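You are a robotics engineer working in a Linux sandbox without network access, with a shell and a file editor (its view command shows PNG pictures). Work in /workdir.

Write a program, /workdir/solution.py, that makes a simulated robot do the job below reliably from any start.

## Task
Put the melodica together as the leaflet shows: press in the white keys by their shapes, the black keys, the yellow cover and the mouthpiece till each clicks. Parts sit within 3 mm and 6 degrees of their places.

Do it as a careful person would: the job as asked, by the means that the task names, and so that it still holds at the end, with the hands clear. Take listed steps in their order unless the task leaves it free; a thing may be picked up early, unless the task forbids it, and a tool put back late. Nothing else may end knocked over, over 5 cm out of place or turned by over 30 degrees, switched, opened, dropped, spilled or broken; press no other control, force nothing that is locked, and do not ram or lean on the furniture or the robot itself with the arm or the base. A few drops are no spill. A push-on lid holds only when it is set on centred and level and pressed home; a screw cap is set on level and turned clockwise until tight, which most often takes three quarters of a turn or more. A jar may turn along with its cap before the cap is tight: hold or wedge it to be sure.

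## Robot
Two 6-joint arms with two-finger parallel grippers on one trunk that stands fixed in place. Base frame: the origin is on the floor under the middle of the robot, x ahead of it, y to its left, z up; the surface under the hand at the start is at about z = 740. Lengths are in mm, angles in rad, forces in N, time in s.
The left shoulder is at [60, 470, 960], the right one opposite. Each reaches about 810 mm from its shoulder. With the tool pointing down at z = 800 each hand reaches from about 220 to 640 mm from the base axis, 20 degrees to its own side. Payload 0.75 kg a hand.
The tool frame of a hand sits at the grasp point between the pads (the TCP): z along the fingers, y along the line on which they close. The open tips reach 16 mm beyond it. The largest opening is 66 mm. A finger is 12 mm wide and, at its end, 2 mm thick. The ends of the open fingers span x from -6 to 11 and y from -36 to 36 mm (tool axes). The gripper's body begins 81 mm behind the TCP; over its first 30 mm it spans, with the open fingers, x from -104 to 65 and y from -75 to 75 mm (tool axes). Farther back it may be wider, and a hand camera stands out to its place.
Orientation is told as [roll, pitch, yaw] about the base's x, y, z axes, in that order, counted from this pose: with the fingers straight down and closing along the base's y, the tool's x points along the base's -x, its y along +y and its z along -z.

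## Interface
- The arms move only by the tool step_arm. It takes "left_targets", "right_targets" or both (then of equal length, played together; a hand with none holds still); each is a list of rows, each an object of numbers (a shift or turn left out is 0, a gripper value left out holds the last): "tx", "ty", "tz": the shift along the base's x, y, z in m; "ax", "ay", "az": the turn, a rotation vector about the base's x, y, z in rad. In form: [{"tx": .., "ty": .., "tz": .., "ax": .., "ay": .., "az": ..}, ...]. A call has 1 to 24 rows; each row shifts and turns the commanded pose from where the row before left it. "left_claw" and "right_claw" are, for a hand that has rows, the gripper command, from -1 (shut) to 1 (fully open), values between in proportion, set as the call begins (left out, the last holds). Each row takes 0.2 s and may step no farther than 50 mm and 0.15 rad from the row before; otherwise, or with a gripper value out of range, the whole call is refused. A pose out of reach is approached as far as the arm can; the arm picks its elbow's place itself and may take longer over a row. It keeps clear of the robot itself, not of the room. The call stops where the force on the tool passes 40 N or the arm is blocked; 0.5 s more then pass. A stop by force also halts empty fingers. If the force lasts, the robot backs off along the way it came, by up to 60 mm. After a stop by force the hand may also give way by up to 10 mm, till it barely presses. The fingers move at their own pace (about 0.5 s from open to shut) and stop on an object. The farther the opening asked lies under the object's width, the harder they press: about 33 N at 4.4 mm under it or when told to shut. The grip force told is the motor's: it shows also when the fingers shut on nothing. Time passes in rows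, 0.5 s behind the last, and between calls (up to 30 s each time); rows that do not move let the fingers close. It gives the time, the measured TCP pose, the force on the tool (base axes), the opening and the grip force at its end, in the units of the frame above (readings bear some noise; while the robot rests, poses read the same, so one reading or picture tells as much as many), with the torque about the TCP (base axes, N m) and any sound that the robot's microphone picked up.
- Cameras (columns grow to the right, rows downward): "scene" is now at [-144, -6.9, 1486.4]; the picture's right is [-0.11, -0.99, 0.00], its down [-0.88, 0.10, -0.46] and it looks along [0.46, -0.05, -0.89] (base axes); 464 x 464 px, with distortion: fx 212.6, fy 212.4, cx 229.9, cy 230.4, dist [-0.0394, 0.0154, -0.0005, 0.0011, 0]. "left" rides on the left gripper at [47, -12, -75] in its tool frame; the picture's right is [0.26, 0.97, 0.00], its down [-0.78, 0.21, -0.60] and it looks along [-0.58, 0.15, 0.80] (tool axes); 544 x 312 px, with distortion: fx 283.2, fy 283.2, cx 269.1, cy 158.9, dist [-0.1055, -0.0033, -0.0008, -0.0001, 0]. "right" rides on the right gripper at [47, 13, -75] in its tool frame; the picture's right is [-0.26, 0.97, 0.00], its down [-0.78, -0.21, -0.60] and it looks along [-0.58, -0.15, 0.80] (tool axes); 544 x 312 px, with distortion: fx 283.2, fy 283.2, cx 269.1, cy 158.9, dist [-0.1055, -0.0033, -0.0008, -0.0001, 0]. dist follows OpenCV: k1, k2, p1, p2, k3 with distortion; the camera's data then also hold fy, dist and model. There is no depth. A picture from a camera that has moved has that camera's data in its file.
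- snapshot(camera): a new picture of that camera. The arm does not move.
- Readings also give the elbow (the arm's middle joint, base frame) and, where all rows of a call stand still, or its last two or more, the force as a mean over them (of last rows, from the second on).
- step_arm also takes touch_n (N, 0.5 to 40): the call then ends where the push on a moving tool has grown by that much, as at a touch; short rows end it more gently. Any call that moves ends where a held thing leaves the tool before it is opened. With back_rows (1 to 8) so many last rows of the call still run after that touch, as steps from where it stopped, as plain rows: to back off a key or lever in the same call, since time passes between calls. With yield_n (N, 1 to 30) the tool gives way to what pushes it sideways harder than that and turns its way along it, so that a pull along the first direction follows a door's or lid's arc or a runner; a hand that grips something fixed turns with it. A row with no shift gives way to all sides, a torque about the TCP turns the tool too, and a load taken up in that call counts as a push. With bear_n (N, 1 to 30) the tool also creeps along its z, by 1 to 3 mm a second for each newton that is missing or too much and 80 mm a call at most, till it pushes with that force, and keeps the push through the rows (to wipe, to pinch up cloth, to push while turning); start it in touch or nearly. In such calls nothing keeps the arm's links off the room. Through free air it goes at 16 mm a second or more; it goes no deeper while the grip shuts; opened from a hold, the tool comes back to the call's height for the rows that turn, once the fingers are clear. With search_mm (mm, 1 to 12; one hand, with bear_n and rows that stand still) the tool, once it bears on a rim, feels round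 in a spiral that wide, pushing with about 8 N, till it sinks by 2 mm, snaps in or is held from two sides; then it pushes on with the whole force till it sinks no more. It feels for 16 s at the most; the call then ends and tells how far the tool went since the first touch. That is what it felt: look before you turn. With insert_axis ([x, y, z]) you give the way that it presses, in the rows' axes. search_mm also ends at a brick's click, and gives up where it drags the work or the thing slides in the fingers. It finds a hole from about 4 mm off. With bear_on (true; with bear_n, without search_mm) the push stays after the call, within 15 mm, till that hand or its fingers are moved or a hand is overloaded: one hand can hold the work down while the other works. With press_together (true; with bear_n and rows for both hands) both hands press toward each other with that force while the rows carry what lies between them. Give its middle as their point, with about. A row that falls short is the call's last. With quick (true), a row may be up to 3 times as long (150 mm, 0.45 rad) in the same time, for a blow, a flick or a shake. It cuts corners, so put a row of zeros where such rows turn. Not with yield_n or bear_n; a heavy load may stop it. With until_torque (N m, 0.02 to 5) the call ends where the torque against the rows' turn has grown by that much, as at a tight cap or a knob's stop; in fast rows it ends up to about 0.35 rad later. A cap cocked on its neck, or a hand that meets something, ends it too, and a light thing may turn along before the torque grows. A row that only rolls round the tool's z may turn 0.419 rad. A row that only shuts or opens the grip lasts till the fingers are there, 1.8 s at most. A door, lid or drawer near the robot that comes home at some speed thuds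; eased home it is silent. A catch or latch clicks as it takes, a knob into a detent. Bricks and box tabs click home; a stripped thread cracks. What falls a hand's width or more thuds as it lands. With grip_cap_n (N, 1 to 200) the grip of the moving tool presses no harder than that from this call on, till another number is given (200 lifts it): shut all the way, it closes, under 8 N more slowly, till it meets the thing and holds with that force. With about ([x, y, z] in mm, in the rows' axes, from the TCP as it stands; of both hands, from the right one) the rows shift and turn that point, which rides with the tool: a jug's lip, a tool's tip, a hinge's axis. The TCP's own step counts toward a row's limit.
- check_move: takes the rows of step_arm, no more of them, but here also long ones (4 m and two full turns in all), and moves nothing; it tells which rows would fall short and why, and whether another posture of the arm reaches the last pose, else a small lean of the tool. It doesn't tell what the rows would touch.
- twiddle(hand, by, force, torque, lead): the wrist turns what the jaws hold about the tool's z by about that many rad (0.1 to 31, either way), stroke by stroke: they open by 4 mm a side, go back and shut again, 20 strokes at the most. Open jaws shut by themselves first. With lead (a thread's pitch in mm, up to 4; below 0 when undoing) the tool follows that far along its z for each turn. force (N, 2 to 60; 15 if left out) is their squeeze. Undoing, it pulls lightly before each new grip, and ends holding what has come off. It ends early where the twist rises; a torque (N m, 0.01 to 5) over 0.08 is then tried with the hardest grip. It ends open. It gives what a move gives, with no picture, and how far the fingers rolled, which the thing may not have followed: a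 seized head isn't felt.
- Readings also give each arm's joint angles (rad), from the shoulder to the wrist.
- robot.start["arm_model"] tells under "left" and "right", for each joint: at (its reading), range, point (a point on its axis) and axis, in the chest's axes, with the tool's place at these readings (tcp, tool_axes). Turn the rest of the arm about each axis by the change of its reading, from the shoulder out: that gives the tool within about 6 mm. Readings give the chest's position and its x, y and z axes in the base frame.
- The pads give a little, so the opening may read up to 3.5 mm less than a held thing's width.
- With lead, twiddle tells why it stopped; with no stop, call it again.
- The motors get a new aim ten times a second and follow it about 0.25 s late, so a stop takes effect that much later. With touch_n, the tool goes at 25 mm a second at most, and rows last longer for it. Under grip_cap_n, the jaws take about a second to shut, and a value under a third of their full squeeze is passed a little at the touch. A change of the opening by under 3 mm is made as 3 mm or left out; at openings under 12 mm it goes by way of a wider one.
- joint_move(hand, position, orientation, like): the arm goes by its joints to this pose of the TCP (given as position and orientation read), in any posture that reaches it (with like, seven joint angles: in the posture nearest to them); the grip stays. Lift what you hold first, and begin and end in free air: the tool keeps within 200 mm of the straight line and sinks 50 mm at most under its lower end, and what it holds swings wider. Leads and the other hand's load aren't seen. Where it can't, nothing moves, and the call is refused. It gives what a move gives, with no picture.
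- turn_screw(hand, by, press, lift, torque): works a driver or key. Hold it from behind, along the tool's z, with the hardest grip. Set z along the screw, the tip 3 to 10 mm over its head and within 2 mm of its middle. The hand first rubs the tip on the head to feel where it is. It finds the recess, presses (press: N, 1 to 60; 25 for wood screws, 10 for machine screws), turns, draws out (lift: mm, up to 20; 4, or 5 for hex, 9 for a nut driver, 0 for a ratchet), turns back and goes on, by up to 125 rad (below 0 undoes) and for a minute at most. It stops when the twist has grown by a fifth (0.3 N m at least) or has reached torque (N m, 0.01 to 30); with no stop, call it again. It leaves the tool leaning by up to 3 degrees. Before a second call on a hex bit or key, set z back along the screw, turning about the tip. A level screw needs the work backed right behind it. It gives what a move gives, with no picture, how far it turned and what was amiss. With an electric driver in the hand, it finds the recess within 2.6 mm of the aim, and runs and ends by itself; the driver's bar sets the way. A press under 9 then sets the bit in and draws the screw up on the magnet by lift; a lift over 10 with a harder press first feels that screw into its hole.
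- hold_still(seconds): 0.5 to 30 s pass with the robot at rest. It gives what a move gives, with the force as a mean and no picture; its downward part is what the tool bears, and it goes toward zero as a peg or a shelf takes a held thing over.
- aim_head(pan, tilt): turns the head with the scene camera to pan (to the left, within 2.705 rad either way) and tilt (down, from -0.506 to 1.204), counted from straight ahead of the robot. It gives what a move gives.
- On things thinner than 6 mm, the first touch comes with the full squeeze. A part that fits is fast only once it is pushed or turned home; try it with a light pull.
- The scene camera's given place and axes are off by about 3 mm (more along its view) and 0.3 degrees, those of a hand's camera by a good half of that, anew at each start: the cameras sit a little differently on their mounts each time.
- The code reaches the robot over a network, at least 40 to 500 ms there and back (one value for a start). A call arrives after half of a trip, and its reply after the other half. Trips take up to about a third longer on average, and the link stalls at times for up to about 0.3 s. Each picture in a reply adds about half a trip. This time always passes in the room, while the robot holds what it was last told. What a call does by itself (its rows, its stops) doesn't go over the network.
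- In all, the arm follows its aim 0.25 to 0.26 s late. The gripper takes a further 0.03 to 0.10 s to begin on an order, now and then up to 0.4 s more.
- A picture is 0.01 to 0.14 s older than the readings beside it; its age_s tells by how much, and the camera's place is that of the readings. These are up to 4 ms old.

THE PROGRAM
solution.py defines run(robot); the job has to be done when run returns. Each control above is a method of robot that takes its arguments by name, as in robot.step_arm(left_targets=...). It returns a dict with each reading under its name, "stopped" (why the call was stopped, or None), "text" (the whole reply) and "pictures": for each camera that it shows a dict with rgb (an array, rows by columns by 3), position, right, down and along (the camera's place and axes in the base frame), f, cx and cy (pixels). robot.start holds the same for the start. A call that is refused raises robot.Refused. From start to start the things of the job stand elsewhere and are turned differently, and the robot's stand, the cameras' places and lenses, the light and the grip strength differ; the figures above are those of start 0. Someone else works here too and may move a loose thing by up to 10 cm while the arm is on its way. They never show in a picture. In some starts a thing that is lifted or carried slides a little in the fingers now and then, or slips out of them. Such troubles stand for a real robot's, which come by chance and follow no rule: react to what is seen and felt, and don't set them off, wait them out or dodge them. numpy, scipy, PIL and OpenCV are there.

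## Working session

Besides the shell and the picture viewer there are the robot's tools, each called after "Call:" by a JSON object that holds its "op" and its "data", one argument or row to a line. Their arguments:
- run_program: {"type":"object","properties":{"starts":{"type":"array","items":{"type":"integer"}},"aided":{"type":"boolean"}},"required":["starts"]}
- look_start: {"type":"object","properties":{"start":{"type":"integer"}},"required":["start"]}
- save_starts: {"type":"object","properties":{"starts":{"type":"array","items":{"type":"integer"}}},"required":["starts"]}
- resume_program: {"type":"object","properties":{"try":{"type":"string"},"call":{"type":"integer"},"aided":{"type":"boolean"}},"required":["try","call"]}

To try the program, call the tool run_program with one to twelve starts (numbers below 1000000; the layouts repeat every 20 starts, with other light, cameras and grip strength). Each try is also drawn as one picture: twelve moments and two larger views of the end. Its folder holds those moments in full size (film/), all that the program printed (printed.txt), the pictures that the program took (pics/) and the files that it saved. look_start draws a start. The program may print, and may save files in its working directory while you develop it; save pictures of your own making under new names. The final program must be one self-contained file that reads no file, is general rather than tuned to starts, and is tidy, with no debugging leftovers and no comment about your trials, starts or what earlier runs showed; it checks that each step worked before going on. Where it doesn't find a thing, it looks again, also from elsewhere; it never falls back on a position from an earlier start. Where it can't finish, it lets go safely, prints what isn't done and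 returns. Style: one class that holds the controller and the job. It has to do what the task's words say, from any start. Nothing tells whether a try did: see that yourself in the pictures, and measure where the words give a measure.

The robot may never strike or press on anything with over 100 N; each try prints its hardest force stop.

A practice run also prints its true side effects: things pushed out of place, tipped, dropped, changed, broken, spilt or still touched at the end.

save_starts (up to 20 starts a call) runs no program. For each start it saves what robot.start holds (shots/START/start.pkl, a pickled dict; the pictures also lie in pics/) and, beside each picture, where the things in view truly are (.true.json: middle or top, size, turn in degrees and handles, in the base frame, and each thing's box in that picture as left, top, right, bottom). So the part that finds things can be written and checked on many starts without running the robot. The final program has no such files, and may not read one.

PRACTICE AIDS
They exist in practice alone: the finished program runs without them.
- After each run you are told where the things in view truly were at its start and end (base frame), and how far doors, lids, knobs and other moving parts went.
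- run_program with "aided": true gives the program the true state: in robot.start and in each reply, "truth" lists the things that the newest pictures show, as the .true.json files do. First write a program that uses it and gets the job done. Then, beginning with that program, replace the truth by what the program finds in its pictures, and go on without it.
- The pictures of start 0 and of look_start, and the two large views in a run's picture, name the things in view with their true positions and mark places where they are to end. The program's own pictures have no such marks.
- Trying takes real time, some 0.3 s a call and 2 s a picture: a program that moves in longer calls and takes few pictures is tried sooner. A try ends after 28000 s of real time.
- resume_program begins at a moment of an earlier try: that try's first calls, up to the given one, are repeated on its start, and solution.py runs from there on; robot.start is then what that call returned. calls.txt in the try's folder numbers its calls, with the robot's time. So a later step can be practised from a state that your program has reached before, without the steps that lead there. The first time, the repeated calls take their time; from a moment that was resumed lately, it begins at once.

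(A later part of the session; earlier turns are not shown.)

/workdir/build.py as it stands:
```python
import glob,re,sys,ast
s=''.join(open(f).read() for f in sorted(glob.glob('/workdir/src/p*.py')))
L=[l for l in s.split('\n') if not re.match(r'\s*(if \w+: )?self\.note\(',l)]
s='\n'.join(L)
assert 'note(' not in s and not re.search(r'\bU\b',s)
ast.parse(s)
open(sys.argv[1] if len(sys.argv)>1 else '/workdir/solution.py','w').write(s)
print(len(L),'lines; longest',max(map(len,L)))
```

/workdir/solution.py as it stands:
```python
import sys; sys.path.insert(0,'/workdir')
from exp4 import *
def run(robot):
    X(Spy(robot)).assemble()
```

```bash
cd /workdir && for d in runs/064*; do echo $d snaps $(grep -c "snap " $d/texts.txt) $(grep -c "^heard" $d/texts.txt); done; grep -h -o "heard.*" runs/064*/texts.txt | sed 's/[0-9.]\+/N/g' | sort | uniq -c; awk '/^#764 /,/^#784 /' runs/064_start1012/texts.txt | grep -v '^$' | cut -c1-220; awk '/^#922 /,/^#941 /' runs/064_start1013/texts.txt | grep -v '^$'| cut -c1-220
```

```text
runs/064_start1000 snaps 0 19
runs/064_start1001 snaps 0 19
runs/064_start1003 snaps 0 19
runs/064_start1004 snaps 0 19
runs/064_start1006 snaps 0 19
runs/064_start1012 snaps 0 19
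runs/064_start1013 snaps 0 19
runs/064_start1015 snaps 0 19
runs/064_start1017 snaps 0 19
runs/064_start1019 snaps 0 19
runs/064_start1035 snaps 0 19
runs/064_start1055 snaps 0 19
    228 heard: snap
#764 step_arm {'right_targets': 9, 'quick': False}
time_s: 967.3
left_position: [470.3, 39.9, 885.1]
left_orientation: [0.56, -0.309, -2.53]
left_ft_force: [-10.1, 8.6, 2.0]
left_wrist_torque: [0.06, 0.27, -0.1]
left_width: 65.9
left_finger_force: 0.0
left_joint angles: [0.675, 0.637, 0.0, 1.342, 0.607, 0.763, -2.128]
left_elbow: [236.9, 327.9, 1166.1]
right_position: [430.0, -73.3, 794.9]
right_orientation: [0.03, 0.501, -3.131]
right_ft_force: [2.7, 3.4, -6.1]
right_wrist_torque: [0.3, -0.26, 0.22]
right_width: 8.2
right_finger_force: 32.9
right_joint angles: [0.972, 0.723, 0.0, 1.475, -0.63, 0.773, -1.752]
right_elbow: [196.9, -269.1, 1146.1]
right joints allow a turn about the tool's z of: [4.712, -1.222]
chest position: [0.0, -0.0, 960.1]
chest axes: [[1.0, 0.0, 0.0], [0.0, 1.0, 0.0], [0.0, 0.0, 1.0]]
head pan, tilt: [-0.23, 0.867]
stops so far: 1, the hardest at 40 N
#765 snapshot {'camera': 'right'}
#766 snapshot {'camera': 'left'}
#767 step_arm {'right_targets': 3, 'right_claw': -0.5393939393939394}
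time_s: 969.8
left_position: [470.3, 39.9, 885.1]
left_orientation: [0.56, -0.309, -2.53]
left_ft_force: [-10.6, 8.6, 1.2]
left_mean force: [-9.97, 8.87, 1.46]
left_wrist_torque: [0.06, 0.3, -0.13]
left_width: 65.9
left_finger_force: 0.1
left_joint angles: [0.675, 0.637, 0.0, 1.342, 0.607, 0.763, -2.128]
left_elbow: [236.9, 327.9, 1166.1]
right_position: [429.5, -74.1, 794.8]
right_orientation: [0.035, 0.497, -3.129]
right_ft_force: [-4.0, -5.0, 0.0]
right_mean force: [-3.2, -5.68, 0.06]
right_wrist_torque: [0.23, -0.1, 0.21]
right_width: 15.2
right_finger_force: 0.0
right_joint angles: [0.972, 0.723, 0.0, 1.475, -0.627, 0.777, -1.756]
right_elbow: [196.9, -269.1, 1146.1]
right joints allow a turn about the tool's z of: [4.712, -1.222]
chest position: [0.0, -0.0, 960.1]
chest axes: [[1.0, 0.0, 0.0], [0.0, 1.0, 0.0], [0.0, 0.0, 1.0]]
head pan, tilt: [-0.23, 0.867]
stops so far: 1, the hardest at 40 N
#768 step_arm {'right_targets': 7}
time_s: 971.8
left_position: [470.3, 39.8, 885.1]
left_orientation: [0.56, -0.309, -2.53]
left_ft_force: [-10.8, 9.7, 2.3]
left_wrist_torque: [0.05, 0.29, -0.08]
left_width: 65.9
left_finger_force: 0.2
left_joint angles: [0.675, 0.637, 0.0, 1.342, 0.607, 0.763, -2.128]
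left_elbow: [236.9, 327.9, 1166.1]
right_position: [407.5, -73.5, 833.6]
right_orientation: [0.037, 0.496, -3.129]
right_ft_force: [7.4, 12.6, -6.1]
right_wrist_torque: [0.28, -0.16, 0.22]
right_width: 15.2
right_finger_force: 0.2
right_joint angles: [1.011, 0.618, 0.0, 1.52, -0.595, 0.845, -1.768]
right_elbow: [177.9, -282.0, 1170.1]
right joints allow a turn about the tool's z of: [4.712, -1.222]
chest position: [0.0, -0.0, 960.1]
chest axes: [[1.0, 0.0, 0.0], [0.0, 1.0, 0.0], [0.0, 0.0, 1.0]]
head pan, tilt: [-0.23, 0.867]
stops so far: 1, the hardest at 40 N
#769 snapshot {'camera': 'right'}
#770 snapshot {'camera': 'left'}
#771 step_arm {'right_targets': 1, 'right_claw': -1.0}
time_s: 973.7
left_position: [470.3, 39.8, 885.1]
left_orientation: [0.56, -0.309, -2.53]
left_ft_force: [-10.2, 8.6, 1.0]
left_mean force: [-9.78, 8.76, 1.67]
left_wrist_torque: [0.04, 0.29, -0.14]
left_width: 65.9
left_finger_force: 0.1
left_joint angles: [0.675, 0.637, 0.0, 1.342, 0.607, 0.763, -2.128]
left_elbow: [236.9, 327.9, 1166.1]
right_position: [406.7, -74.2, 833.3]
right_orientation: [0.04, 0.491, -3.129]
right_ft_force: [4.7, 8.1, -6.8]
right_mean force: [5.82, 8.54, -5.76]
right_wrist_torque: [0.27, -0.14, 0.21]
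right_width: 0.0
right_finger_force: 24.3
right_joint angles: [1.011, 0.618, 0.0, 1.52, -0.59, 0.85, -1.772]
right_elbow: [177.9, -282.0, 1170.1]
right joints allow a turn about the tool's z of: [4.712, -1.222]
chest position: [0.0, -0.0, 960.1]
chest axes: [[1.0, 0.0, 0.0], [0.0, 1.0, 0.0], [0.0, 0.0, 1.0]]
head pan, tilt: [-0.23, 0.867]
stops so far: 1, the hardest at 40 N
#772 step_arm {'left_targets': 10, 'quick': True}
time_s: 976.3
left_position: [418.4, 263.5, 930.5]
left_orientation: [-0.077, -0.253, -0.995]
left_ft_force: [11.2, -5.3, -2.0]
left_wrist_torque: [-0.17, -0.29, 0.07]
left_width: 65.9
left_finger_force: 0.0
left_joint angles: [0.426, 0.154, 0.0, 1.843, 0.241, 0.986, -0.696]
left_elbow: [155.0, 426.9, 1247.0]
right_position: [406.7, -74.2, 833.3]
right_orientation: [0.04, 0.491, -3.129]
right_ft_force: [4.0, 6.0, -5.6]
right_wrist_torque: [0.23, -0.12, 0.19]
right_width: 0.0
right_finger_force: 24.3
right_joint angles: [1.011, 0.618, 0.0, 1.52, -0.59, 0.85, -1.772]
right_elbow: [177.9, -282.0, 1170.1]
left joints allow a turn about the tool's z of: [2.269, -3.665]
chest position: [0.0, -0.0, 960.1]
chest axes: [[1.0, 0.0, 0.0], [0.0, 1.0, 0.0], [0.0, 0.0, 1.0]]
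head pan, tilt: [-0.23, 0.867]
stops so far: 1, the hardest at 40 N
#773 step_arm {'right_targets': 6, 'quick': True}
time_s: 978.0
left_position: [418.4, 263.5, 930.5]
left_orientation: [-0.077, -0.253, -0.995]
left_ft_force: [11.1, -5.3, -2.6]
left_wrist_torque: [-0.17, -0.28, 0.08]
left_width: 65.9
left_finger_force: 0.0
left_joint angles: [0.426, 0.154, 0.0, 1.843, 0.241, 0.986, -0.696]
left_elbow: [155.0, 426.9, 1247.0]
right_position: [455.8, -71.9, 815.4]
right_orientation: [-0.171, 0.094, 2.891]
right_ft_force: [-12.0, -10.4, 1.3]
right_wrist_torque: [0.18, -0.3, 0.0]
right_width: 0.0
right_finger_force: 24.6
right_joint angles: [0.787, 0.761, 0.0, 1.241, 0.007, 0.944, -2.117]
right_elbow: [237.0, -293.2, 1136.0]
right joints allow a turn about the tool's z of: [5.061, -0.873]
chest position: [0.0, -0.0, 960.1]
chest axes: [[1.0, 0.0, 0.0], [0.0, 1.0, 0.0], [0.0, 0.0, 1.0]]
head pan, tilt: [-0.23, 0.867]
stops so far: 1, the hardest at 40 N
#774 step_arm {'right_targets': 2}
time_s: 979.0
left_position: [418.4, 263.5, 930.5]
left_orientation: [-0.077, -0.253, -0.995]
left_ft_force: [10.8, -6.2, -1.8]
left_wrist_torque: [-0.18, -0.3, 0.12]
left_width: 65.9
left_finger_force: 0.2
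left_joint angles: [0.426, 0.154, 0.0, 1.843, 0.241, 0.986, -0.696]
left_elbow: [155.0, 426.9, 1247.0]
right_position: [456.0, -72.0, 805.5]
right_orientation: [-0.174, 0.096, 2.891]
right_ft_force: [2.8, 3.8, 5.9]
right_wrist_torque: [-0.21, 0.26, -0.01]
right_width: 0.0
right_finger_force: 24.5
right_joint angles: [0.785, 0.773, 0.0, 1.251, 0.007, 0.916, -2.119]
right_elbow: [238.0, -292.0, 1132.9]
right joints allow a turn about the tool's z of: [5.061, -0.873]
chest position: [-0.1, -0.0, 960.1]
chest axes: [[1.0, 0.0, 0.0001], [0.0, 1.0, 0.0], [-0.0001, 0.0, 1.0]]
head pan, tilt: [-0.23, 0.867]
stops so far: 1, the hardest at 40 N
#775 step_arm {'right_targets': 2}
time_s: 980.0
left_position: [418.4, 263.5, 930.5]
left_orientation: [-0.077, -0.253, -0.995]
left_ft_force: [10.5, -5.5, -2.3]
left_wrist_torque: [-0.18, -0.29, 0.09]
left_width: 65.9
left_finger_force: 0.1
left_joint angles: [0.426, 0.154, 0.0, 1.843, 0.241, 0.986, -0.696]
left_elbow: [155.0, 426.9, 1247.0]
right_position: [456.0, -72.0, 805.5]
right_orientation: [-0.171, 0.094, 2.892]
right_ft_force: [-11.3, -10.6, 3.4]
right_wrist_torque: [0.28, -0.19, -0.09]
right_width: 0.0
right_finger_force: 24.1
right_joint angles: [0.785, 0.777, 0.0, 1.246, 0.007, 0.923, -2.119]
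right_elbow: [238.9, -291.2, 1132.0]
right joints allow a turn about the tool's z of: [5.061, -0.873]
chest position: [0.0, -0.0, 960.1]
chest axes: [[1.0, 0.0, 0.0], [0.0, 1.0, 0.0], [0.0, 0.0, 1.0]]
head pan, tilt: [-0.23, 0.867]
stops so far: 1, the hardest at 40 N
#776 step_arm {'right_targets': 2}
time_s: 981.0
left_position: [418.4, 263.5, 930.5]
left_orientation: [-0.077, -0.253, -0.995]
left_ft_force: [10.2, -5.6, -2.5]
left_wrist_torque: [-0.18, -0.23, 0.1]
left_width: 65.9
left_finger_force: 0.0
left_joint angles: [0.426, 0.154, 0.0, 1.843, 0.241, 0.986, -0.696]
left_elbow: [155.0, 426.9, 1247.0]
right_position: [456.0, -72.0, 805.4]
right_orientation: [-0.171, 0.094, 2.892]
right_ft_force: [-10.3, -11.3, 5.7]
right_wrist_torque: [0.18, -0.21, -0.01]
right_width: 0.0
right_finger_force: 24.4
right_joint angles: [0.785, 0.777, 0.0, 1.244, 0.007, 0.925, -2.121]
right_elbow: [238.9, -291.2, 1132.0]
right joints allow a turn about the tool's z of: [5.061, -0.873]
chest position: [-0.1, -0.0, 960.1]
chest axes: [[1.0, 0.0, 0.0001], [0.0, 1.0, 0.0], [-0.0001, 0.0, 1.0]]
head pan, tilt: [-0.23, 0.867]
stops so far: 1, the hardest at 40 N
#777 step_arm {'right_targets': 2}
time_s: 982.0
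left_position: [418.4, 263.5, 930.5]
left_orientation: [-0.077, -0.253, -0.995]
left_ft_force: [11.0, -5.9, -1.8]
left_wrist_torque: [-0.17, -0.31, 0.09]
left_width: 65.9
left_finger_force: 0.1
left_joint angles: [0.426, 0.154, 0.0, 1.843, 0.241, 0.986, -0.696]
left_elbow: [155.0, 426.9, 1247.0]
right_position: [456.1, -71.2, 805.3]
right_orientation: [-0.171, 0.094, 2.896]
right_ft_force: [-11.9, -10.2, 4.7]
right_wrist_torque: [0.19, -0.26, 0.02]
right_width: 0.0
right_finger_force: 24.1
right_joint angles: [0.785, 0.78, 0.0, 1.241, 0.007, 0.927, -2.122]
right_elbow: [238.9, -291.2, 1132.0]
right joints allow a turn about the tool's z of: [5.061, -0.873]
chest position: [-0.1, -0.0, 960.1]
chest axes: [[1.0, 0.0, 0.0001], [0.0, 1.0, 0.0], [-0.0001, 0.0, 1.0]]
head pan, tilt: [-0.23, 0.867]
stops so far: 1, the hardest at 40 N
#778 step_arm {'right_targets': 4}
time_s: 983.4
left_position: [418.4, 263.5, 930.5]
left_orientation: [-0.077, -0.253, -0.995]
left_ft_force: [10.7, -4.6, -3.2]
left_wrist_torque: [-0.17, -0.26, 0.09]
left_width: 65.9
left_finger_force: 0.0
left_joint angles: [0.426, 0.154, 0.0, 1.843, 0.241, 0.986, -0.696]
left_elbow: [155.0, 426.9, 1247.0]
right_position: [457.5, -71.0, 800.6]
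right_orientation: [-0.18, 0.094, 2.887]
right_ft_force: [0.8, 2.9, 10.9]
right_wrist_torque: [-0.22, 0.27, 0.03]
right_width: 0.0
right_finger_force: 24.3
right_joint angles: [0.784, 0.787, 0.0, 1.244, 0.012, 0.908, -2.119]
right_elbow: [239.9, -289.9, 1129.9]
right joints allow a turn about the tool's z of: [5.061, -0.873]
chest position: [-0.2, -0.0, 960.1]
chest axes: [[1.0, 0.0, 0.0002], [0.0, 1.0, 0.0], [-0.0002, 0.0, 1.0]]
head pan, tilt: [-0.23, 0.867]
heard: snap
stops so far: 1, the hardest at 40 N
#779 step_arm {'right_targets': 4}
time_s: 984.7
left_position: [418.4, 263.5, 930.5]
left_orientation: [-0.077, -0.253, -0.995]
left_ft_force: [11.2, -5.3, -1.6]
left_wrist_torque: [-0.15, -0.25, 0.11]
left_width: 65.9
left_finger_force: 0.1
left_joint angles: [0.426, 0.154, 0.0, 1.843, 0.241, 0.986, -0.696]
left_elbow: [155.0, 426.9, 1247.0]
right_position: [458.8, -75.3, 833.5]
right_orientation: [-0.166, 0.093, 2.886]
right_ft_force: [-0.3, -1.0, -6.4]
right_wrist_torque: [0.29, -0.18, -0.05]
right_width: 0.0
right_finger_force: 24.1
right_joint angles: [0.778, 0.735, 0.0, 1.222, 0.007, 0.995, -2.121]
right_elbow: [234.8, -298.0, 1142.9]
right joints allow a turn about the tool's z of: [5.061, -0.873]
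chest position: [0.0, -0.0, 960.1]
chest axes: [[1.0, 0.0, 0.0], [0.0, 1.0, 0.0], [0.0, 0.0, 1.0]]
head pan, tilt: [-0.23, 0.867]
stops so far: 1, the hardest at 40 N
#780 step_arm {'right_targets': 2, 'right_claw': 0.21212121212121215}
time_s: 986.3
left_position: [418.4, 263.6, 930.5]
left_orientation: [-0.077, -0.253, -0.995]
left_ft_force: [10.5, -6.4, -1.8]
left_mean force: [10.79, -5.48, -2.27]
left_wrist_torque: [-0.2, -0.25, 0.06]
left_width: 65.9
left_finger_force: 0.1
left_joint angles: [0.426, 0.154, 0.0, 1.843, 0.241, 0.986, -0.696]
left_elbow: [155.0, 426.9, 1247.0]
right_position: [458.8, -75.2, 834.3]
right_orientation: [-0.164, 0.093, 2.886]
right_ft_force: [5.9, 7.9, -5.9]
right_mean force: [5.36, 5.29, -5.03]
right_wrist_torque: [-0.2, 0.12, 0.03]
right_width: 40.2
right_finger_force: 0.1
right_joint angles: [0.778, 0.735, 0.0, 1.22, 0.005, 0.998, -2.121]
right_elbow: [234.8, -298.0, 1142.9]
right joints allow a turn about the tool's z of: [5.061, -0.873]
chest position: [0.0, -0.0, 960.1]
chest axes: [[1.0, 0.0, 0.0], [0.0, 1.0, 0.0], [0.0, 0.0, 1.0]]
head pan, tilt: [-0.23, 0.867]
stops so far: 1, the hardest at 40 N
#781 step_arm {'left_targets': 7, 'quick': True}
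time_s: 988.5
left_position: [454.3, 56.2, 853.7]
left_orientation: [-0.821, -0.294, -0.424]
left_ft_force: [-10.3, 8.2, 4.2]
left_wrist_torque: [0.08, 0.09, -0.26]
left_width: 65.9
left_finger_force: 0.0
left_joint angles: [0.564, 0.721, 0.0, 1.421, 1.061, 0.925, -0.637]
left_elbow: [265.2, 339.9, 1146.0]
right_position: [458.9, -75.2, 834.3]
right_orientation: [-0.166, 0.093, 2.886]
right_ft_force: [6.6, 6.9, -6.2]
right_wrist_torque: [-0.2, 0.14, 0.04]
right_width: 40.2
right_finger_force: 0.1
right_joint angles: [0.778, 0.735, 0.0, 1.22, 0.005, 0.998, -2.121]
right_elbow: [234.8, -298.0, 1142.9]
left joints allow a turn about the tool's z of: [2.269, -3.665]
chest position: [0.0, -0.0, 960.1]
chest axes: [[1.0, 0.0, 0.0], [0.0, 1.0, 0.0], [0.0, 0.0, 1.0]]
head pan, tilt: [-0.23, 0.867]
stops so far: 1, the hardest at 40 N
#782 snapshot {'camera': 'right'}
#783 snapshot {'camera': 'left'}
#784 step_arm {'left_targets': 1, 'left_claw': 0.4121212121212121}
#922 step_arm {'right_targets': 9, 'quick': False}
time_s: 1219.0
left_position: [468.8, 23.4, 858.5]
left_orientation: [0.55, 0.018, -2.906]
left_ft_force: [-9.5, 9.1, 2.1]
left_wrist_torque: [0.11, 0.29, -0.14]
left_width: 65.8
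left_finger_force: 0.0
left_joint angles: [0.737, 0.707, 0.0, 1.276, 0.435, 0.73, -2.438]
left_elbow: [238.0, 309.0, 1149.0]
right_position: [455.0, -49.6, 796.8]
right_orientation: [0.026, 0.794, -3.11]
right_ft_force: [3.4, 3.4, 0.2]
right_wrist_torque: [0.19, 0.08, 0.17]
right_width: 8.3
right_finger_force: 33.2
right_joint angles: [1.031, 0.805, 0.0, 1.443, -1.094, 0.764, -1.349]
right_elbow: [192.0, -248.9, 1125.1]
right joints allow a turn about the tool's z of: [4.363, -1.571]
chest position: [-0.1, 0.1, 960.1]
chest axes: [[1.0, 0.0, 0.0], [0.0, 1.0, 0.0], [0.0, 0.0, 1.0]]
head pan, tilt: [-0.091, 1.038]
#923 snapshot {'camera': 'right'}
#924 snapshot {'camera': 'left'}
#925 step_arm {'right_targets': 9, 'quick': False}
time_s: 1222.0
left_position: [468.8, 23.4, 858.5]
left_orientation: [0.55, 0.018, -2.906]
left_ft_force: [-10.0, 9.3, 2.6]
left_wrist_torque: [0.1, 0.31, -0.15]
left_width: 65.8
left_finger_force: 0.3
left_joint angles: [0.737, 0.707, 0.0, 1.276, 0.435, 0.73, -2.438]
left_elbow: [238.0, 309.0, 1149.0]
right_position: [454.8, -49.7, 792.3]
right_orientation: [0.035, 0.791, -3.102]
right_ft_force: [1.8, 0.1, 0.7]
right_wrist_torque: [0.17, -0.21, 0.18]
right_width: 8.3
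right_finger_force: 33.0
right_joint angles: [1.031, 0.815, 0.0, 1.442, -1.094, 0.761, -1.351]
right_elbow: [193.1, -248.0, 1123.1]
right joints allow a turn about the tool's z of: [4.363, -1.571]
chest position: [-0.1, 0.1, 960.1]
chest axes: [[1.0, 0.0, 0.0], [0.0, 1.0, 0.0], [0.0, 0.0, 1.0]]
head pan, tilt: [-0.091, 1.038]
#926 step_arm {'right_targets': 9, 'quick': False}
time_s: 1224.3
left_position: [468.8, 23.4, 858.5]
left_orientation: [0.55, 0.018, -2.906]
left_ft_force: [-8.7, 8.4, 2.2]
left_wrist_torque: [0.09, 0.31, -0.11]
left_width: 65.8
left_finger_force: 0.0
left_joint angles: [0.737, 0.707, 0.0, 1.276, 0.435, 0.73, -2.438]
left_elbow: [238.0, 309.0, 1149.0]
right_position: [455.7, -48.5, 792.2]
right_orientation: [0.016, 0.797, -3.115]
right_ft_force: [2.5, 4.9, 0.8]
right_wrist_torque: [0.21, -0.15, 0.23]
right_width: 8.3
right_finger_force: 33.0
right_joint angles: [1.03, 0.815, 0.0, 1.443, -1.11, 0.754, -1.328]
right_elbow: [192.8, -248.1, 1122.0]
right joints allow a turn about the tool's z of: [4.363, -1.745]
chest position: [-0.1, 0.1, 960.1]
chest axes: [[1.0, 0.0, 0.0], [0.0, 1.0, 0.0], [0.0, 0.0, 1.0]]
head pan, tilt: [-0.091, 1.038]
#927 step_arm {'right_targets': 3, 'right_claw': -0.5363636363636364}
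time_s: 1225.7
left_position: [468.8, 23.4, 858.5]
left_orientation: [0.55, 0.018, -2.906]
left_ft_force: [-9.9, 9.0, 1.6]
left_mean force: [-9.66, 9.12, 2.03]
left_wrist_torque: [0.13, 0.31, -0.08]
left_width: 65.8
left_finger_force: 0.1
left_joint angles: [0.737, 0.707, 0.0, 1.276, 0.435, 0.73, -2.438]
left_elbow: [238.0, 309.0, 1149.0]
right_position: [454.8, -49.2, 791.8]
right_orientation: [0.024, 0.792, -3.109]
right_ft_force: [2.2, 2.0, -3.5]
right_mean force: [2.97, 3.57, -3.59]
right_wrist_torque: [0.16, -0.03, 0.2]
right_width: 15.3
right_finger_force: 0.5
right_joint angles: [1.03, 0.815, 0.0, 1.443, -1.101, 0.756, -1.339]
right_elbow: [192.8, -248.1, 1122.0]
right joints allow a turn about the tool's z of: [4.363, -1.745]
chest position: [-0.1, 0.1, 960.1]
chest axes: [[1.0, 0.0, 0.0], [0.0, 1.0, 0.0], [0.0, 0.0, 1.0]]
head pan, tilt: [-0.091, 1.038]
#928 step_arm {'right_targets': 7}
time_s: 1227.7
left_position: [468.8, 23.4, 858.5]
left_orientation: [0.55, 0.018, -2.906]
left_ft_force: [-9.8, 9.9, 1.6]
left_wrist_torque: [0.12, 0.3, -0.14]
left_width: 65.8
left_finger_force: 0.1
left_joint angles: [0.737, 0.707, 0.0, 1.276, 0.435, 0.73, -2.438]
left_elbow: [238.0, 309.0, 1149.0]
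right_position: [424.1, -50.9, 825.1]
right_orientation: [0.012, 0.796, -3.123]
right_ft_force: [6.2, 10.9, -7.4]
right_wrist_torque: [0.14, -0.05, 0.2]
right_width: 15.1
right_finger_force: 0.0
right_joint angles: [1.086, 0.7, 0.0, 1.543, -1.079, 0.799, -1.318]
right_elbow: [170.9, -258.8, 1150.8]
right joints allow a turn about the tool's z of: [4.363, -1.745]
chest position: [-0.1, 0.1, 960.1]
chest axes: [[1.0, 0.0, 0.0], [0.0, 1.0, 0.0], [0.0, 0.0, 1.0]]
head pan, tilt: [-0.091, 1.038]
#929 snapshot {'camera': 'right'}
#930 snapshot {'camera': 'left'}
#931 step_arm {'right_targets': 1, 'right_claw': -1.0}
time_s: 1229.2
left_position: [468.8, 23.4, 858.5]
left_orientation: [0.55, 0.018, -2.906]
left_ft_force: [-9.3, 9.2, 2.2]
left_mean force: [-9.51, 8.72, 2.28]
left_wrist_torque: [0.12, 0.3, -0.12]
left_width: 65.8
left_finger_force: 0.0
left_joint angles: [0.737, 0.707, 0.0, 1.276, 0.435, 0.73, -2.438]
left_elbow: [238.0, 309.0, 1149.0]
right_position: [423.9, -51.5, 825.2]
right_orientation: [0.016, 0.798, -3.12]
right_ft_force: [6.8, 11.2, -7.7]
right_mean force: [6.69, 11.17, -7.28]
right_wrist_torque: [0.15, 0.02, 0.19]
right_width: 0.0
right_finger_force: 24.4
right_joint angles: [1.086, 0.698, 0.0, 1.543, -1.079, 0.803, -1.318]
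right_elbow: [170.9, -258.8, 1150.8]
right joints allow a turn about the tool's z of: [4.363, -1.745]
chest position: [-0.1, 0.1, 960.1]
chest axes: [[1.0, 0.0, 0.0], [0.0, 1.0, 0.0], [0.0, 0.0, 1.0]]
head pan, tilt: [-0.091, 1.038]
#932 step_arm {'left_targets': 11, 'quick': True}
time_s: 1232.0
left_position: [427.8, 263.5, 927.3]
left_orientation: [0.014, -0.229, -1.187]
left_ft_force: [10.5, -5.5, -1.5]
left_wrist_torque: [-0.02, -0.32, 0.02]
left_width: 65.8
left_finger_force: 0.0
left_joint angles: [0.443, 0.178, 0.0, 1.813, 0.173, 0.977, -0.827]
left_elbow: [161.0, 422.0, 1245.1]
right_position: [423.7, -51.4, 825.2]
right_orientation: [0.016, 0.798, -3.12]
right_ft_force: [6.9, 11.4, -7.8]
right_wrist_torque: [0.15, 0.02, 0.16]
right_width: 0.0
right_finger_force: 24.0
right_joint angles: [1.086, 0.698, 0.0, 1.543, -1.079, 0.803, -1.318]
right_elbow: [170.9, -258.8, 1150.8]
left joints allow a turn about the tool's z of: [2.094, -3.84]
chest position: [-0.1, 0.1, 960.1]
chest axes: [[1.0, 0.0, 0.0], [0.0, 1.0, 0.0], [0.0, 0.0, 1.0]]
head pan, tilt: [-0.091, 1.038]
#933 step_arm {'right_targets': 8, 'quick': True}
time_s: 1234.1
left_position: [427.8, 263.6, 927.3]
left_orientation: [0.014, -0.229, -1.187]
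left_ft_force: [10.3, -5.7, -1.9]
left_wrist_torque: [-0.06, -0.27, -0.01]
left_width: 65.8
left_finger_force: 0.1
left_joint angles: [0.443, 0.178, 0.0, 1.813, 0.173, 0.977, -0.827]
left_elbow: [161.0, 422.0, 1245.1]
right_position: [477.1, -45.8, 814.8]
right_orientation: [-0.108, 0.08, 2.796]
right_ft_force: [-13.9, -14.2, 1.0]
right_wrist_torque: [0.13, -0.21, 0.06]
right_width: 0.0
right_finger_force: 24.9
right_joint angles: [0.805, 0.946, 0.0, 0.876, -0.033, 1.189, -1.988]
right_elbow: [252.8, -270.1, 1087.1]
right joints allow a turn about the tool's z of: [5.061, -1.047]
chest position: [-0.1, 0.1, 960.1]
chest axes: [[1.0, 0.0, 0.0], [0.0, 1.0, 0.0], [0.0, 0.0, 1.0]]
head pan, tilt: [-0.091, 1.038]
#934 step_arm {'right_targets': 2}
time_s: 1235.1
left_position: [427.8, 263.6, 927.3]
left_orientation: [0.014, -0.229, -1.187]
left_ft_force: [10.2, -4.9, -2.3]
left_wrist_torque: [-0.03, -0.28, 0.0]
left_width: 65.8
left_finger_force: 0.0
left_joint angles: [0.443, 0.178, 0.0, 1.813, 0.173, 0.977, -0.827]
left_elbow: [161.0, 422.0, 1245.1]
right_position: [474.9, -45.4, 803.3]
right_orientation: [-0.114, 0.075, 2.805]
right_ft_force: [2.9, 1.2, 3.9]
right_wrist_torque: [-0.09, 0.21, 0.01]
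right_width: 0.0
right_finger_force: 24.1
right_joint angles: [0.805, 0.953, 0.0, 0.902, -0.023, 1.152, -1.998]
right_elbow: [254.1, -269.0, 1085.0]
right joints allow a turn about the tool's z of: [5.061, -1.047]
chest position: [-0.1, 0.1, 960.1]
chest axes: [[1.0, 0.0, 0.0], [0.0, 1.0, 0.0], [0.0, 0.0, 1.0]]
head pan, tilt: [-0.091, 1.038]
#935 step_arm {'right_targets': 4}
time_s: 1236.4
left_position: [427.8, 263.6, 927.3]
left_orientation: [0.014, -0.229, -1.187]
left_ft_force: [10.3, -5.4, -2.0]
left_wrist_torque: [-0.03, -0.25, 0.03]
left_width: 65.8
left_finger_force: 0.1
left_joint angles: [0.443, 0.178, 0.0, 1.813, 0.173, 0.977, -0.827]
left_elbow: [161.0, 422.0, 1245.1]
right_position: [476.2, -44.8, 797.6]
right_orientation: [-0.119, 0.085, 2.798]
right_ft_force: [7.2, 7.0, 6.9]
right_wrist_torque: [-0.1, 0.22, -0.04]
right_width: 0.0
right_finger_force: 24.2
right_joint angles: [0.806, 0.958, 0.0, 0.911, -0.031, 1.127, -1.986]
right_elbow: [254.0, -267.9, 1083.8]
right joints allow a turn about the tool's z of: [5.061, -1.047]
chest position: [-0.2, 0.1, 960.1]
chest axes: [[1.0, 0.0, 0.0001], [0.0, 1.0, 0.0], [-0.0001, 0.0, 1.0]]
head pan, tilt: [-0.091, 1.038]
heard: snap
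#936 step_arm {'right_targets': 4}
time_s: 1237.8
left_position: [427.8, 263.6, 927.3]
left_orientation: [0.014, -0.229, -1.187]
left_ft_force: [11.4, -6.0, -1.8]
left_wrist_torque: [-0.03, -0.25, -0.01]
left_width: 65.8
left_finger_force: 0.0
left_joint angles: [0.443, 0.178, 0.0, 1.813, 0.173, 0.977, -0.827]
left_elbow: [161.0, 422.0, 1245.1]
right_position: [475.7, -45.7, 834.1]
right_orientation: [-0.11, 0.08, 2.796]
right_ft_force: [2.8, 2.2, -6.8]
right_wrist_torque: [0.09, -0.27, 0.03]
right_width: 0.0
right_finger_force: 24.2
right_joint angles: [0.805, 0.916, 0.0, 0.869, -0.031, 1.225, -1.986]
right_elbow: [250.1, -272.0, 1096.0]
right joints allow a turn about the tool's z of: [5.061, -1.047]
chest position: [-0.1, 0.1, 960.1]
chest axes: [[1.0, 0.0, 0.0], [0.0, 1.0, 0.0], [0.0, 0.0, 1.0]]
head pan, tilt: [-0.091, 1.038]
#937 step_arm {'right_targets': 2, 'right_claw': 0.21212121212121215}
time_s: 1239.0
left_position: [427.8, 263.6, 927.3]
left_orientation: [0.014, -0.229, -1.187]
left_ft_force: [9.4, -5.0, -1.8]
left_mean force: [10.28, -5.33, -2.09]
left_wrist_torque: [-0.07, -0.24, -0.03]
left_width: 65.8
left_finger_force: 0.1
left_joint angles: [0.443, 0.178, 0.0, 1.813, 0.173, 0.977, -0.827]
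left_elbow: [161.0, 422.0, 1245.1]
right_position: [475.8, -45.4, 835.9]
right_orientation: [-0.112, 0.082, 2.796]
right_ft_force: [3.9, 4.5, -5.6]
right_mean force: [4.71, 4.79, -5.86]
right_wrist_torque: [0.01, -0.01, 0.03]
right_width: 40.0
right_finger_force: 0.1
right_joint angles: [0.805, 0.913, 0.0, 0.869, -0.031, 1.223, -1.986]
right_elbow: [249.9, -273.0, 1096.0]
right joints allow a turn about the tool's z of: [5.061, -1.047]
chest position: [-0.1, 0.1, 960.1]
chest axes: [[1.0, 0.0, 0.0], [0.0, 1.0, 0.0], [0.0, 0.0, 1.0]]
head pan, tilt: [-0.091, 1.038]
#938 step_arm {'left_targets': 20, 'quick': True}
time_s: 1243.8
left_position: [447.5, 45.7, 859.5]
left_orientation: [0.505, 0.815, 2.679]
left_ft_force: [-5.8, 6.6, 4.8]
left_wrist_torque: [-0.13, 0.04, -0.34]
left_width: 65.8
left_finger_force: 0.0
left_joint angles: [0.726, 0.543, 0.0, 1.787, 1.817, 0.316, 1.501]
left_elbow: [213.9, 333.2, 1186.0]
right_position: [475.8, -45.4, 836.0]
right_orientation: [-0.112, 0.082, 2.796]
right_ft_force: [4.7, 4.6, -6.3]
right_wrist_torque: [0.01, 0.0, -0.02]
right_width: 40.0
right_finger_force: 0.2
right_joint angles: [0.805, 0.913, 0.0, 0.869, -0.031, 1.223, -1.986]
right_elbow: [249.9, -273.0, 1096.0]
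left joints allow a turn about the tool's z of: [4.538, -1.571]
chest position: [-0.1, 0.1, 960.1]
chest axes: [[1.0, 0.0, 0.0], [0.0, 1.0, 0.0], [0.0, 0.0, 1.0]]
head pan, tilt: [-0.091, 1.038]
#939 snapshot {'camera': 'right'}
#940 snapshot {'camera': 'left'}
#941 step_arm {'left_targets': 1, 'left_claw': 0.23030303030303045}
```

```bash
cd /workdir && for s in 1055 1004 1012 1019; do echo == $s; python - <<EOF
import re
t=open('runs/064_start$s/texts.txt').read()
blocks=re.split(r'\n(?=#\d+ )',t)
for b in blocks:
    if 'stops so far' in b:
        n=int(b.split()[0][1:]); print([l for l in b.split('\n') if l.startswith('#') or 'stop' in l.lower() or 'position' in l and 'chest' not in l or 'ft_force' in l])
        for l in open('runs/064_start$s/trace.txt'):
            k=int(l.split()[0][1:])
            if n-8<=k<=n+3: print('   ',l.strip()[:150])
        break
EOF
done; python build.py && cmp solution.py v/solution_064.py && echo identical; python -m pyflakes solution.py 2>&1 | head; grep -n -i -E "open\(|pickle|truth|trial|start [0-9]|debug|TODO|sleep" solution.py | head
```

```text
== 1055
["#1290 step_arm {'left_targets': 6, 'right_targets': 6, 'quick': True}", 'left_position: [430.9, 238.7, 769.9]', 'left_ft_force: [-0.8, 0.3, -0.6]', 'right_position: [398.9, -65.5, 777.9]', 'right_ft_force: [4.8, 4.0, 0.7]', 'stops so far: 1, the hardest at 40 N', 'stopped in row 4 (right hand): the force on the tool passed its limit at 40 N (the readings are from after the stop); the commanded pose is now the measured one']
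    #1284 t1826 body 0.78 [-0.6 0.1 0.1 -0.0 0.1 0.1] 0.00
    #1284 t1826 bodies ((0.69 58) (0.81 308)) [0.1 0.2 -0.2 -0.0 0.0 -0.0]
    #1284 t1826 held left 0.90 48 12.39 [-0.1 -0.0 -0.0 0.0 -0.1 -0.0]
    #1284 t1826   off [12.1 12.1] 1.19 [-12.1 0.2 -1.1 0.0 0.3 -0.0]
    #1285 t1829 push 7 0 [4.3 -0.1 1.0] [-1.9 0.4 -0.2] None
    #1286 t1831 push 12 0 [4.4 1.9 0.3] [-4.0 0.6 -0.9] None
    #1288 t1831 body 0.79 [-4.7 2.4 -0.3 0.0 0.0 0.4] 0.00
    #1288 t1831 bodies ((0.74 65) (0.82 313)) [0.4 0.1 -0.2 0.0 0.0 -0.0]
    #1288 t1831 held left 0.96 42 15.20 [0.1 0.0 -0.1 0.0 -1.4 0.2]
    #1288 t1831   off [3.0 3.0] 0.90 [-3.0 0.7 -0.3 0.3 -1.0 -0.6]
    #1289 t1835 push 12 0 [-1.3 2.0 0.1] [-1.9 1.8 -0.3] None
    #1290 t1836 UPSET stopped in row 4 (right hand): the force on the tool passed its limit at 40 N (the readings are from after the stop); the commanded 
    #1290 t1836 push 17 1 [-1.3 6.5 0.4] [-6.5 4.4 -0.2] stopped in row 4 (right hand): the force on the tool passed its limit at 40 N (the readings are f
== 1004
["#1275 step_arm {'right_targets': 6, 'left_targets': 6, 'quick': True}", 'left_position: [442.3, 42.8, 773.4]', 'left_ft_force: [-4.5, 3.0, -0.4]', 'right_position: [402.2, -244.2, 773.6]', 'right_ft_force: [-2.1, -0.8, 3.4]', 'stops so far: 1, the hardest at 40 N', 'stopped in row 5 (left hand): the force on the tool passed its limit at 40 N (the readings are from after the stop); the commanded pose is now the measured one']
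    #1269 t1771 body 0.69 [-0.9 -0.5 -0.1 0.1 0.1 -0.2] 0.01
    #1269 t1771 bodies ((0.75 511) (0.65 509)) [-1.1 -0.2 -0.5 0.0 -0.0 -0.1]
    #1269 t1771 held right 0.91 56 13.54 [0.2 0.0 -0.2 0.1 0.5 0.2]
    #1269 t1771   off [13.3 13.3] 0.58 [-13.3 0.5 -0.3 -0.2 0.1 0.2]
    #1270 t1775 push 7 0 [2.3 -0.2 0.3] [-1.5 0.6 -4.1] None
    #1271 t1778 push 12 0 [3.0 -1.2 0.4] [-3.7 -0.1 -2.4] None
    #1273 t1778 body 0.69 [-5.6 -2.9 0.1 0.0 0.0 -0.8] 0.01
    #1273 t1778 bodies ((0.74 513) (0.68 431)) [-1.1 -0.3 -0.4 0.0 -0.1 -0.0]
    #1273 t1778 held right 0.93 48 12.75 [-0.0 0.0 -0.1 0.0 -1.5 0.0]
    #1273 t1778   off [5.7 5.7] 1.21 [-5.7 -0.1 -1.1 -0.5 -0.0 -1.9]
    #1274 t1782 push 12 0 [0.1 -1.6 -0.3] [-2.1 0.3 0.3] None
    #1275 t1783 UPSET stopped in row 5 (left hand): the force on the tool passed its limit at 40 N (the readings are from after the stop); the commanded p
    #1275 t1783 push 17 1 [-0.2 -3.3 -0.6] [-6.9 -5.8 1.2] stopped in row 5 (left hand): the force on the tool passed its limit at 40 N (the readings are 
== 1012
["#315 step_arm {'right_targets': 4, 'right_claw': -1.0}", 'left_position: [328.2, 400.1, 938.4]', 'left_ft_force: [3.5, -0.4, 0.2]', 'right_position: [342.9, -306.9, 784.8]', 'right_ft_force: [-0.8, 0.1, 2.6]', 'stops so far: 1, the hardest at 40 N', 'stopped in row 1 (right hand): the force on the tool passed its limit at 40 N (the readings are from after the stop); the commanded pose is now the measured one']
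    #309 t439 take right 0.93 326 26.62 [0.2 0.2 -0.7 -0.2 0.3 0.0]
    #315 t445 UPSET stopped in row 1 (right hand): the force on the tool passed its limit at 40 N (the readings are from after the stop); the commanded po
    #315 t445 grip [-2.2 0.8 -3.2 -0.0 -0.5 0.3] 20.10 20.30
    #317 t447 held right 0.71 130 13.22 [-1.3 0.0 1.1 -0.0 -1.0 -0.0]
    #317 t447 CHAIN right 4.56 ([0.0 -40.2 11.6] [0.0 -0.0 -1.0])
== 1019
["#1009 step_arm {'left_targets': 6, 'right_targets': 6, 'quick': True}", 'left_position: [352.1, 185.3, 767.7]', 'left_ft_force: [-1.3, 1.0, 1.6]', 'right_position: [462.4, -113.6, 778.5]', 'right_ft_force: [7.5, 7.5, 0.1]', 'stops so far: 1', 'stopped in row 4 (right hand): the arm was blocked (hand on something outside); the commanded pose is now the measured one']
    #1003 t1571 body 0.74 [-0.0 0.1 -0.2 -0.0 0.0 0.0] 0.00
    #1003 t1571 bodies ((0.69 71) (0.77 288)) [0.5 0.2 -0.3 -0.0 0.0 -0.0]
    #1003 t1571 held left 0.89 48 14.39 [0.1 0.0 -0.2 -0.0 0.1 -0.0]
    #1003 t1571   off [14.1 14.1] 0.65 [-14.1 -0.6 0.1 -0.1 0.1 0.2]
    #1004 t1574 push 7 0 [4.6 -0.2 -0.1] [-1.3 0.6 2.0] None
    #1005 t1577 push 12 0 [6.8 0.7 -0.8] [-4.2 0.5 2.0] None
    #1007 t1577 body 0.76 [-3.2 0.5 -0.0 -0.0 0.0 0.2] 0.00
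    #1007 t1577 bodies ((0.71 73) (0.77 309)) [0.2 0.2 -0.3 -0.0 0.0 -0.0]
    #1007 t1577 held left 0.94 38 14.61 [0.0 -0.0 -0.0 -0.0 -0.7 -0.0]
    #1007 t1577   off [4.1 4.1] 0.44 [-4.1 0.3 -0.2 0.2 -0.8 -0.2]
    #1008 t1581 push 12 0 [0.9 1.2 -0.2] [1.1 -0.4 -2.2] None
    #1009 t1582 UPSET stopped in row 4 (right hand): the arm was blocked (hand on something outside); the commanded pose is now the measured one
    #1009 t1582 push 17 0 [1.6 2.3 -0.2] [1.8 3.1 -1.6] stopped in row 4 (right hand): the arm was blocked (hand on something outside); the commanded pose
    #1010 t1584 UPSET stopped in row 4 (left hand): the force on the tool passed its limit at 40 N (the readings are from after the stop); the commanded p
    #1010 t1584 push 23 0 [4.9 4.9 0.3] [4.5 5.6 -1.8] stopped in row 4 (left hand): the force on the tool passed its limit at 40 N (the readings are from
2796 lines; longest 130
identical
python3.13: No module named pyflakes
```

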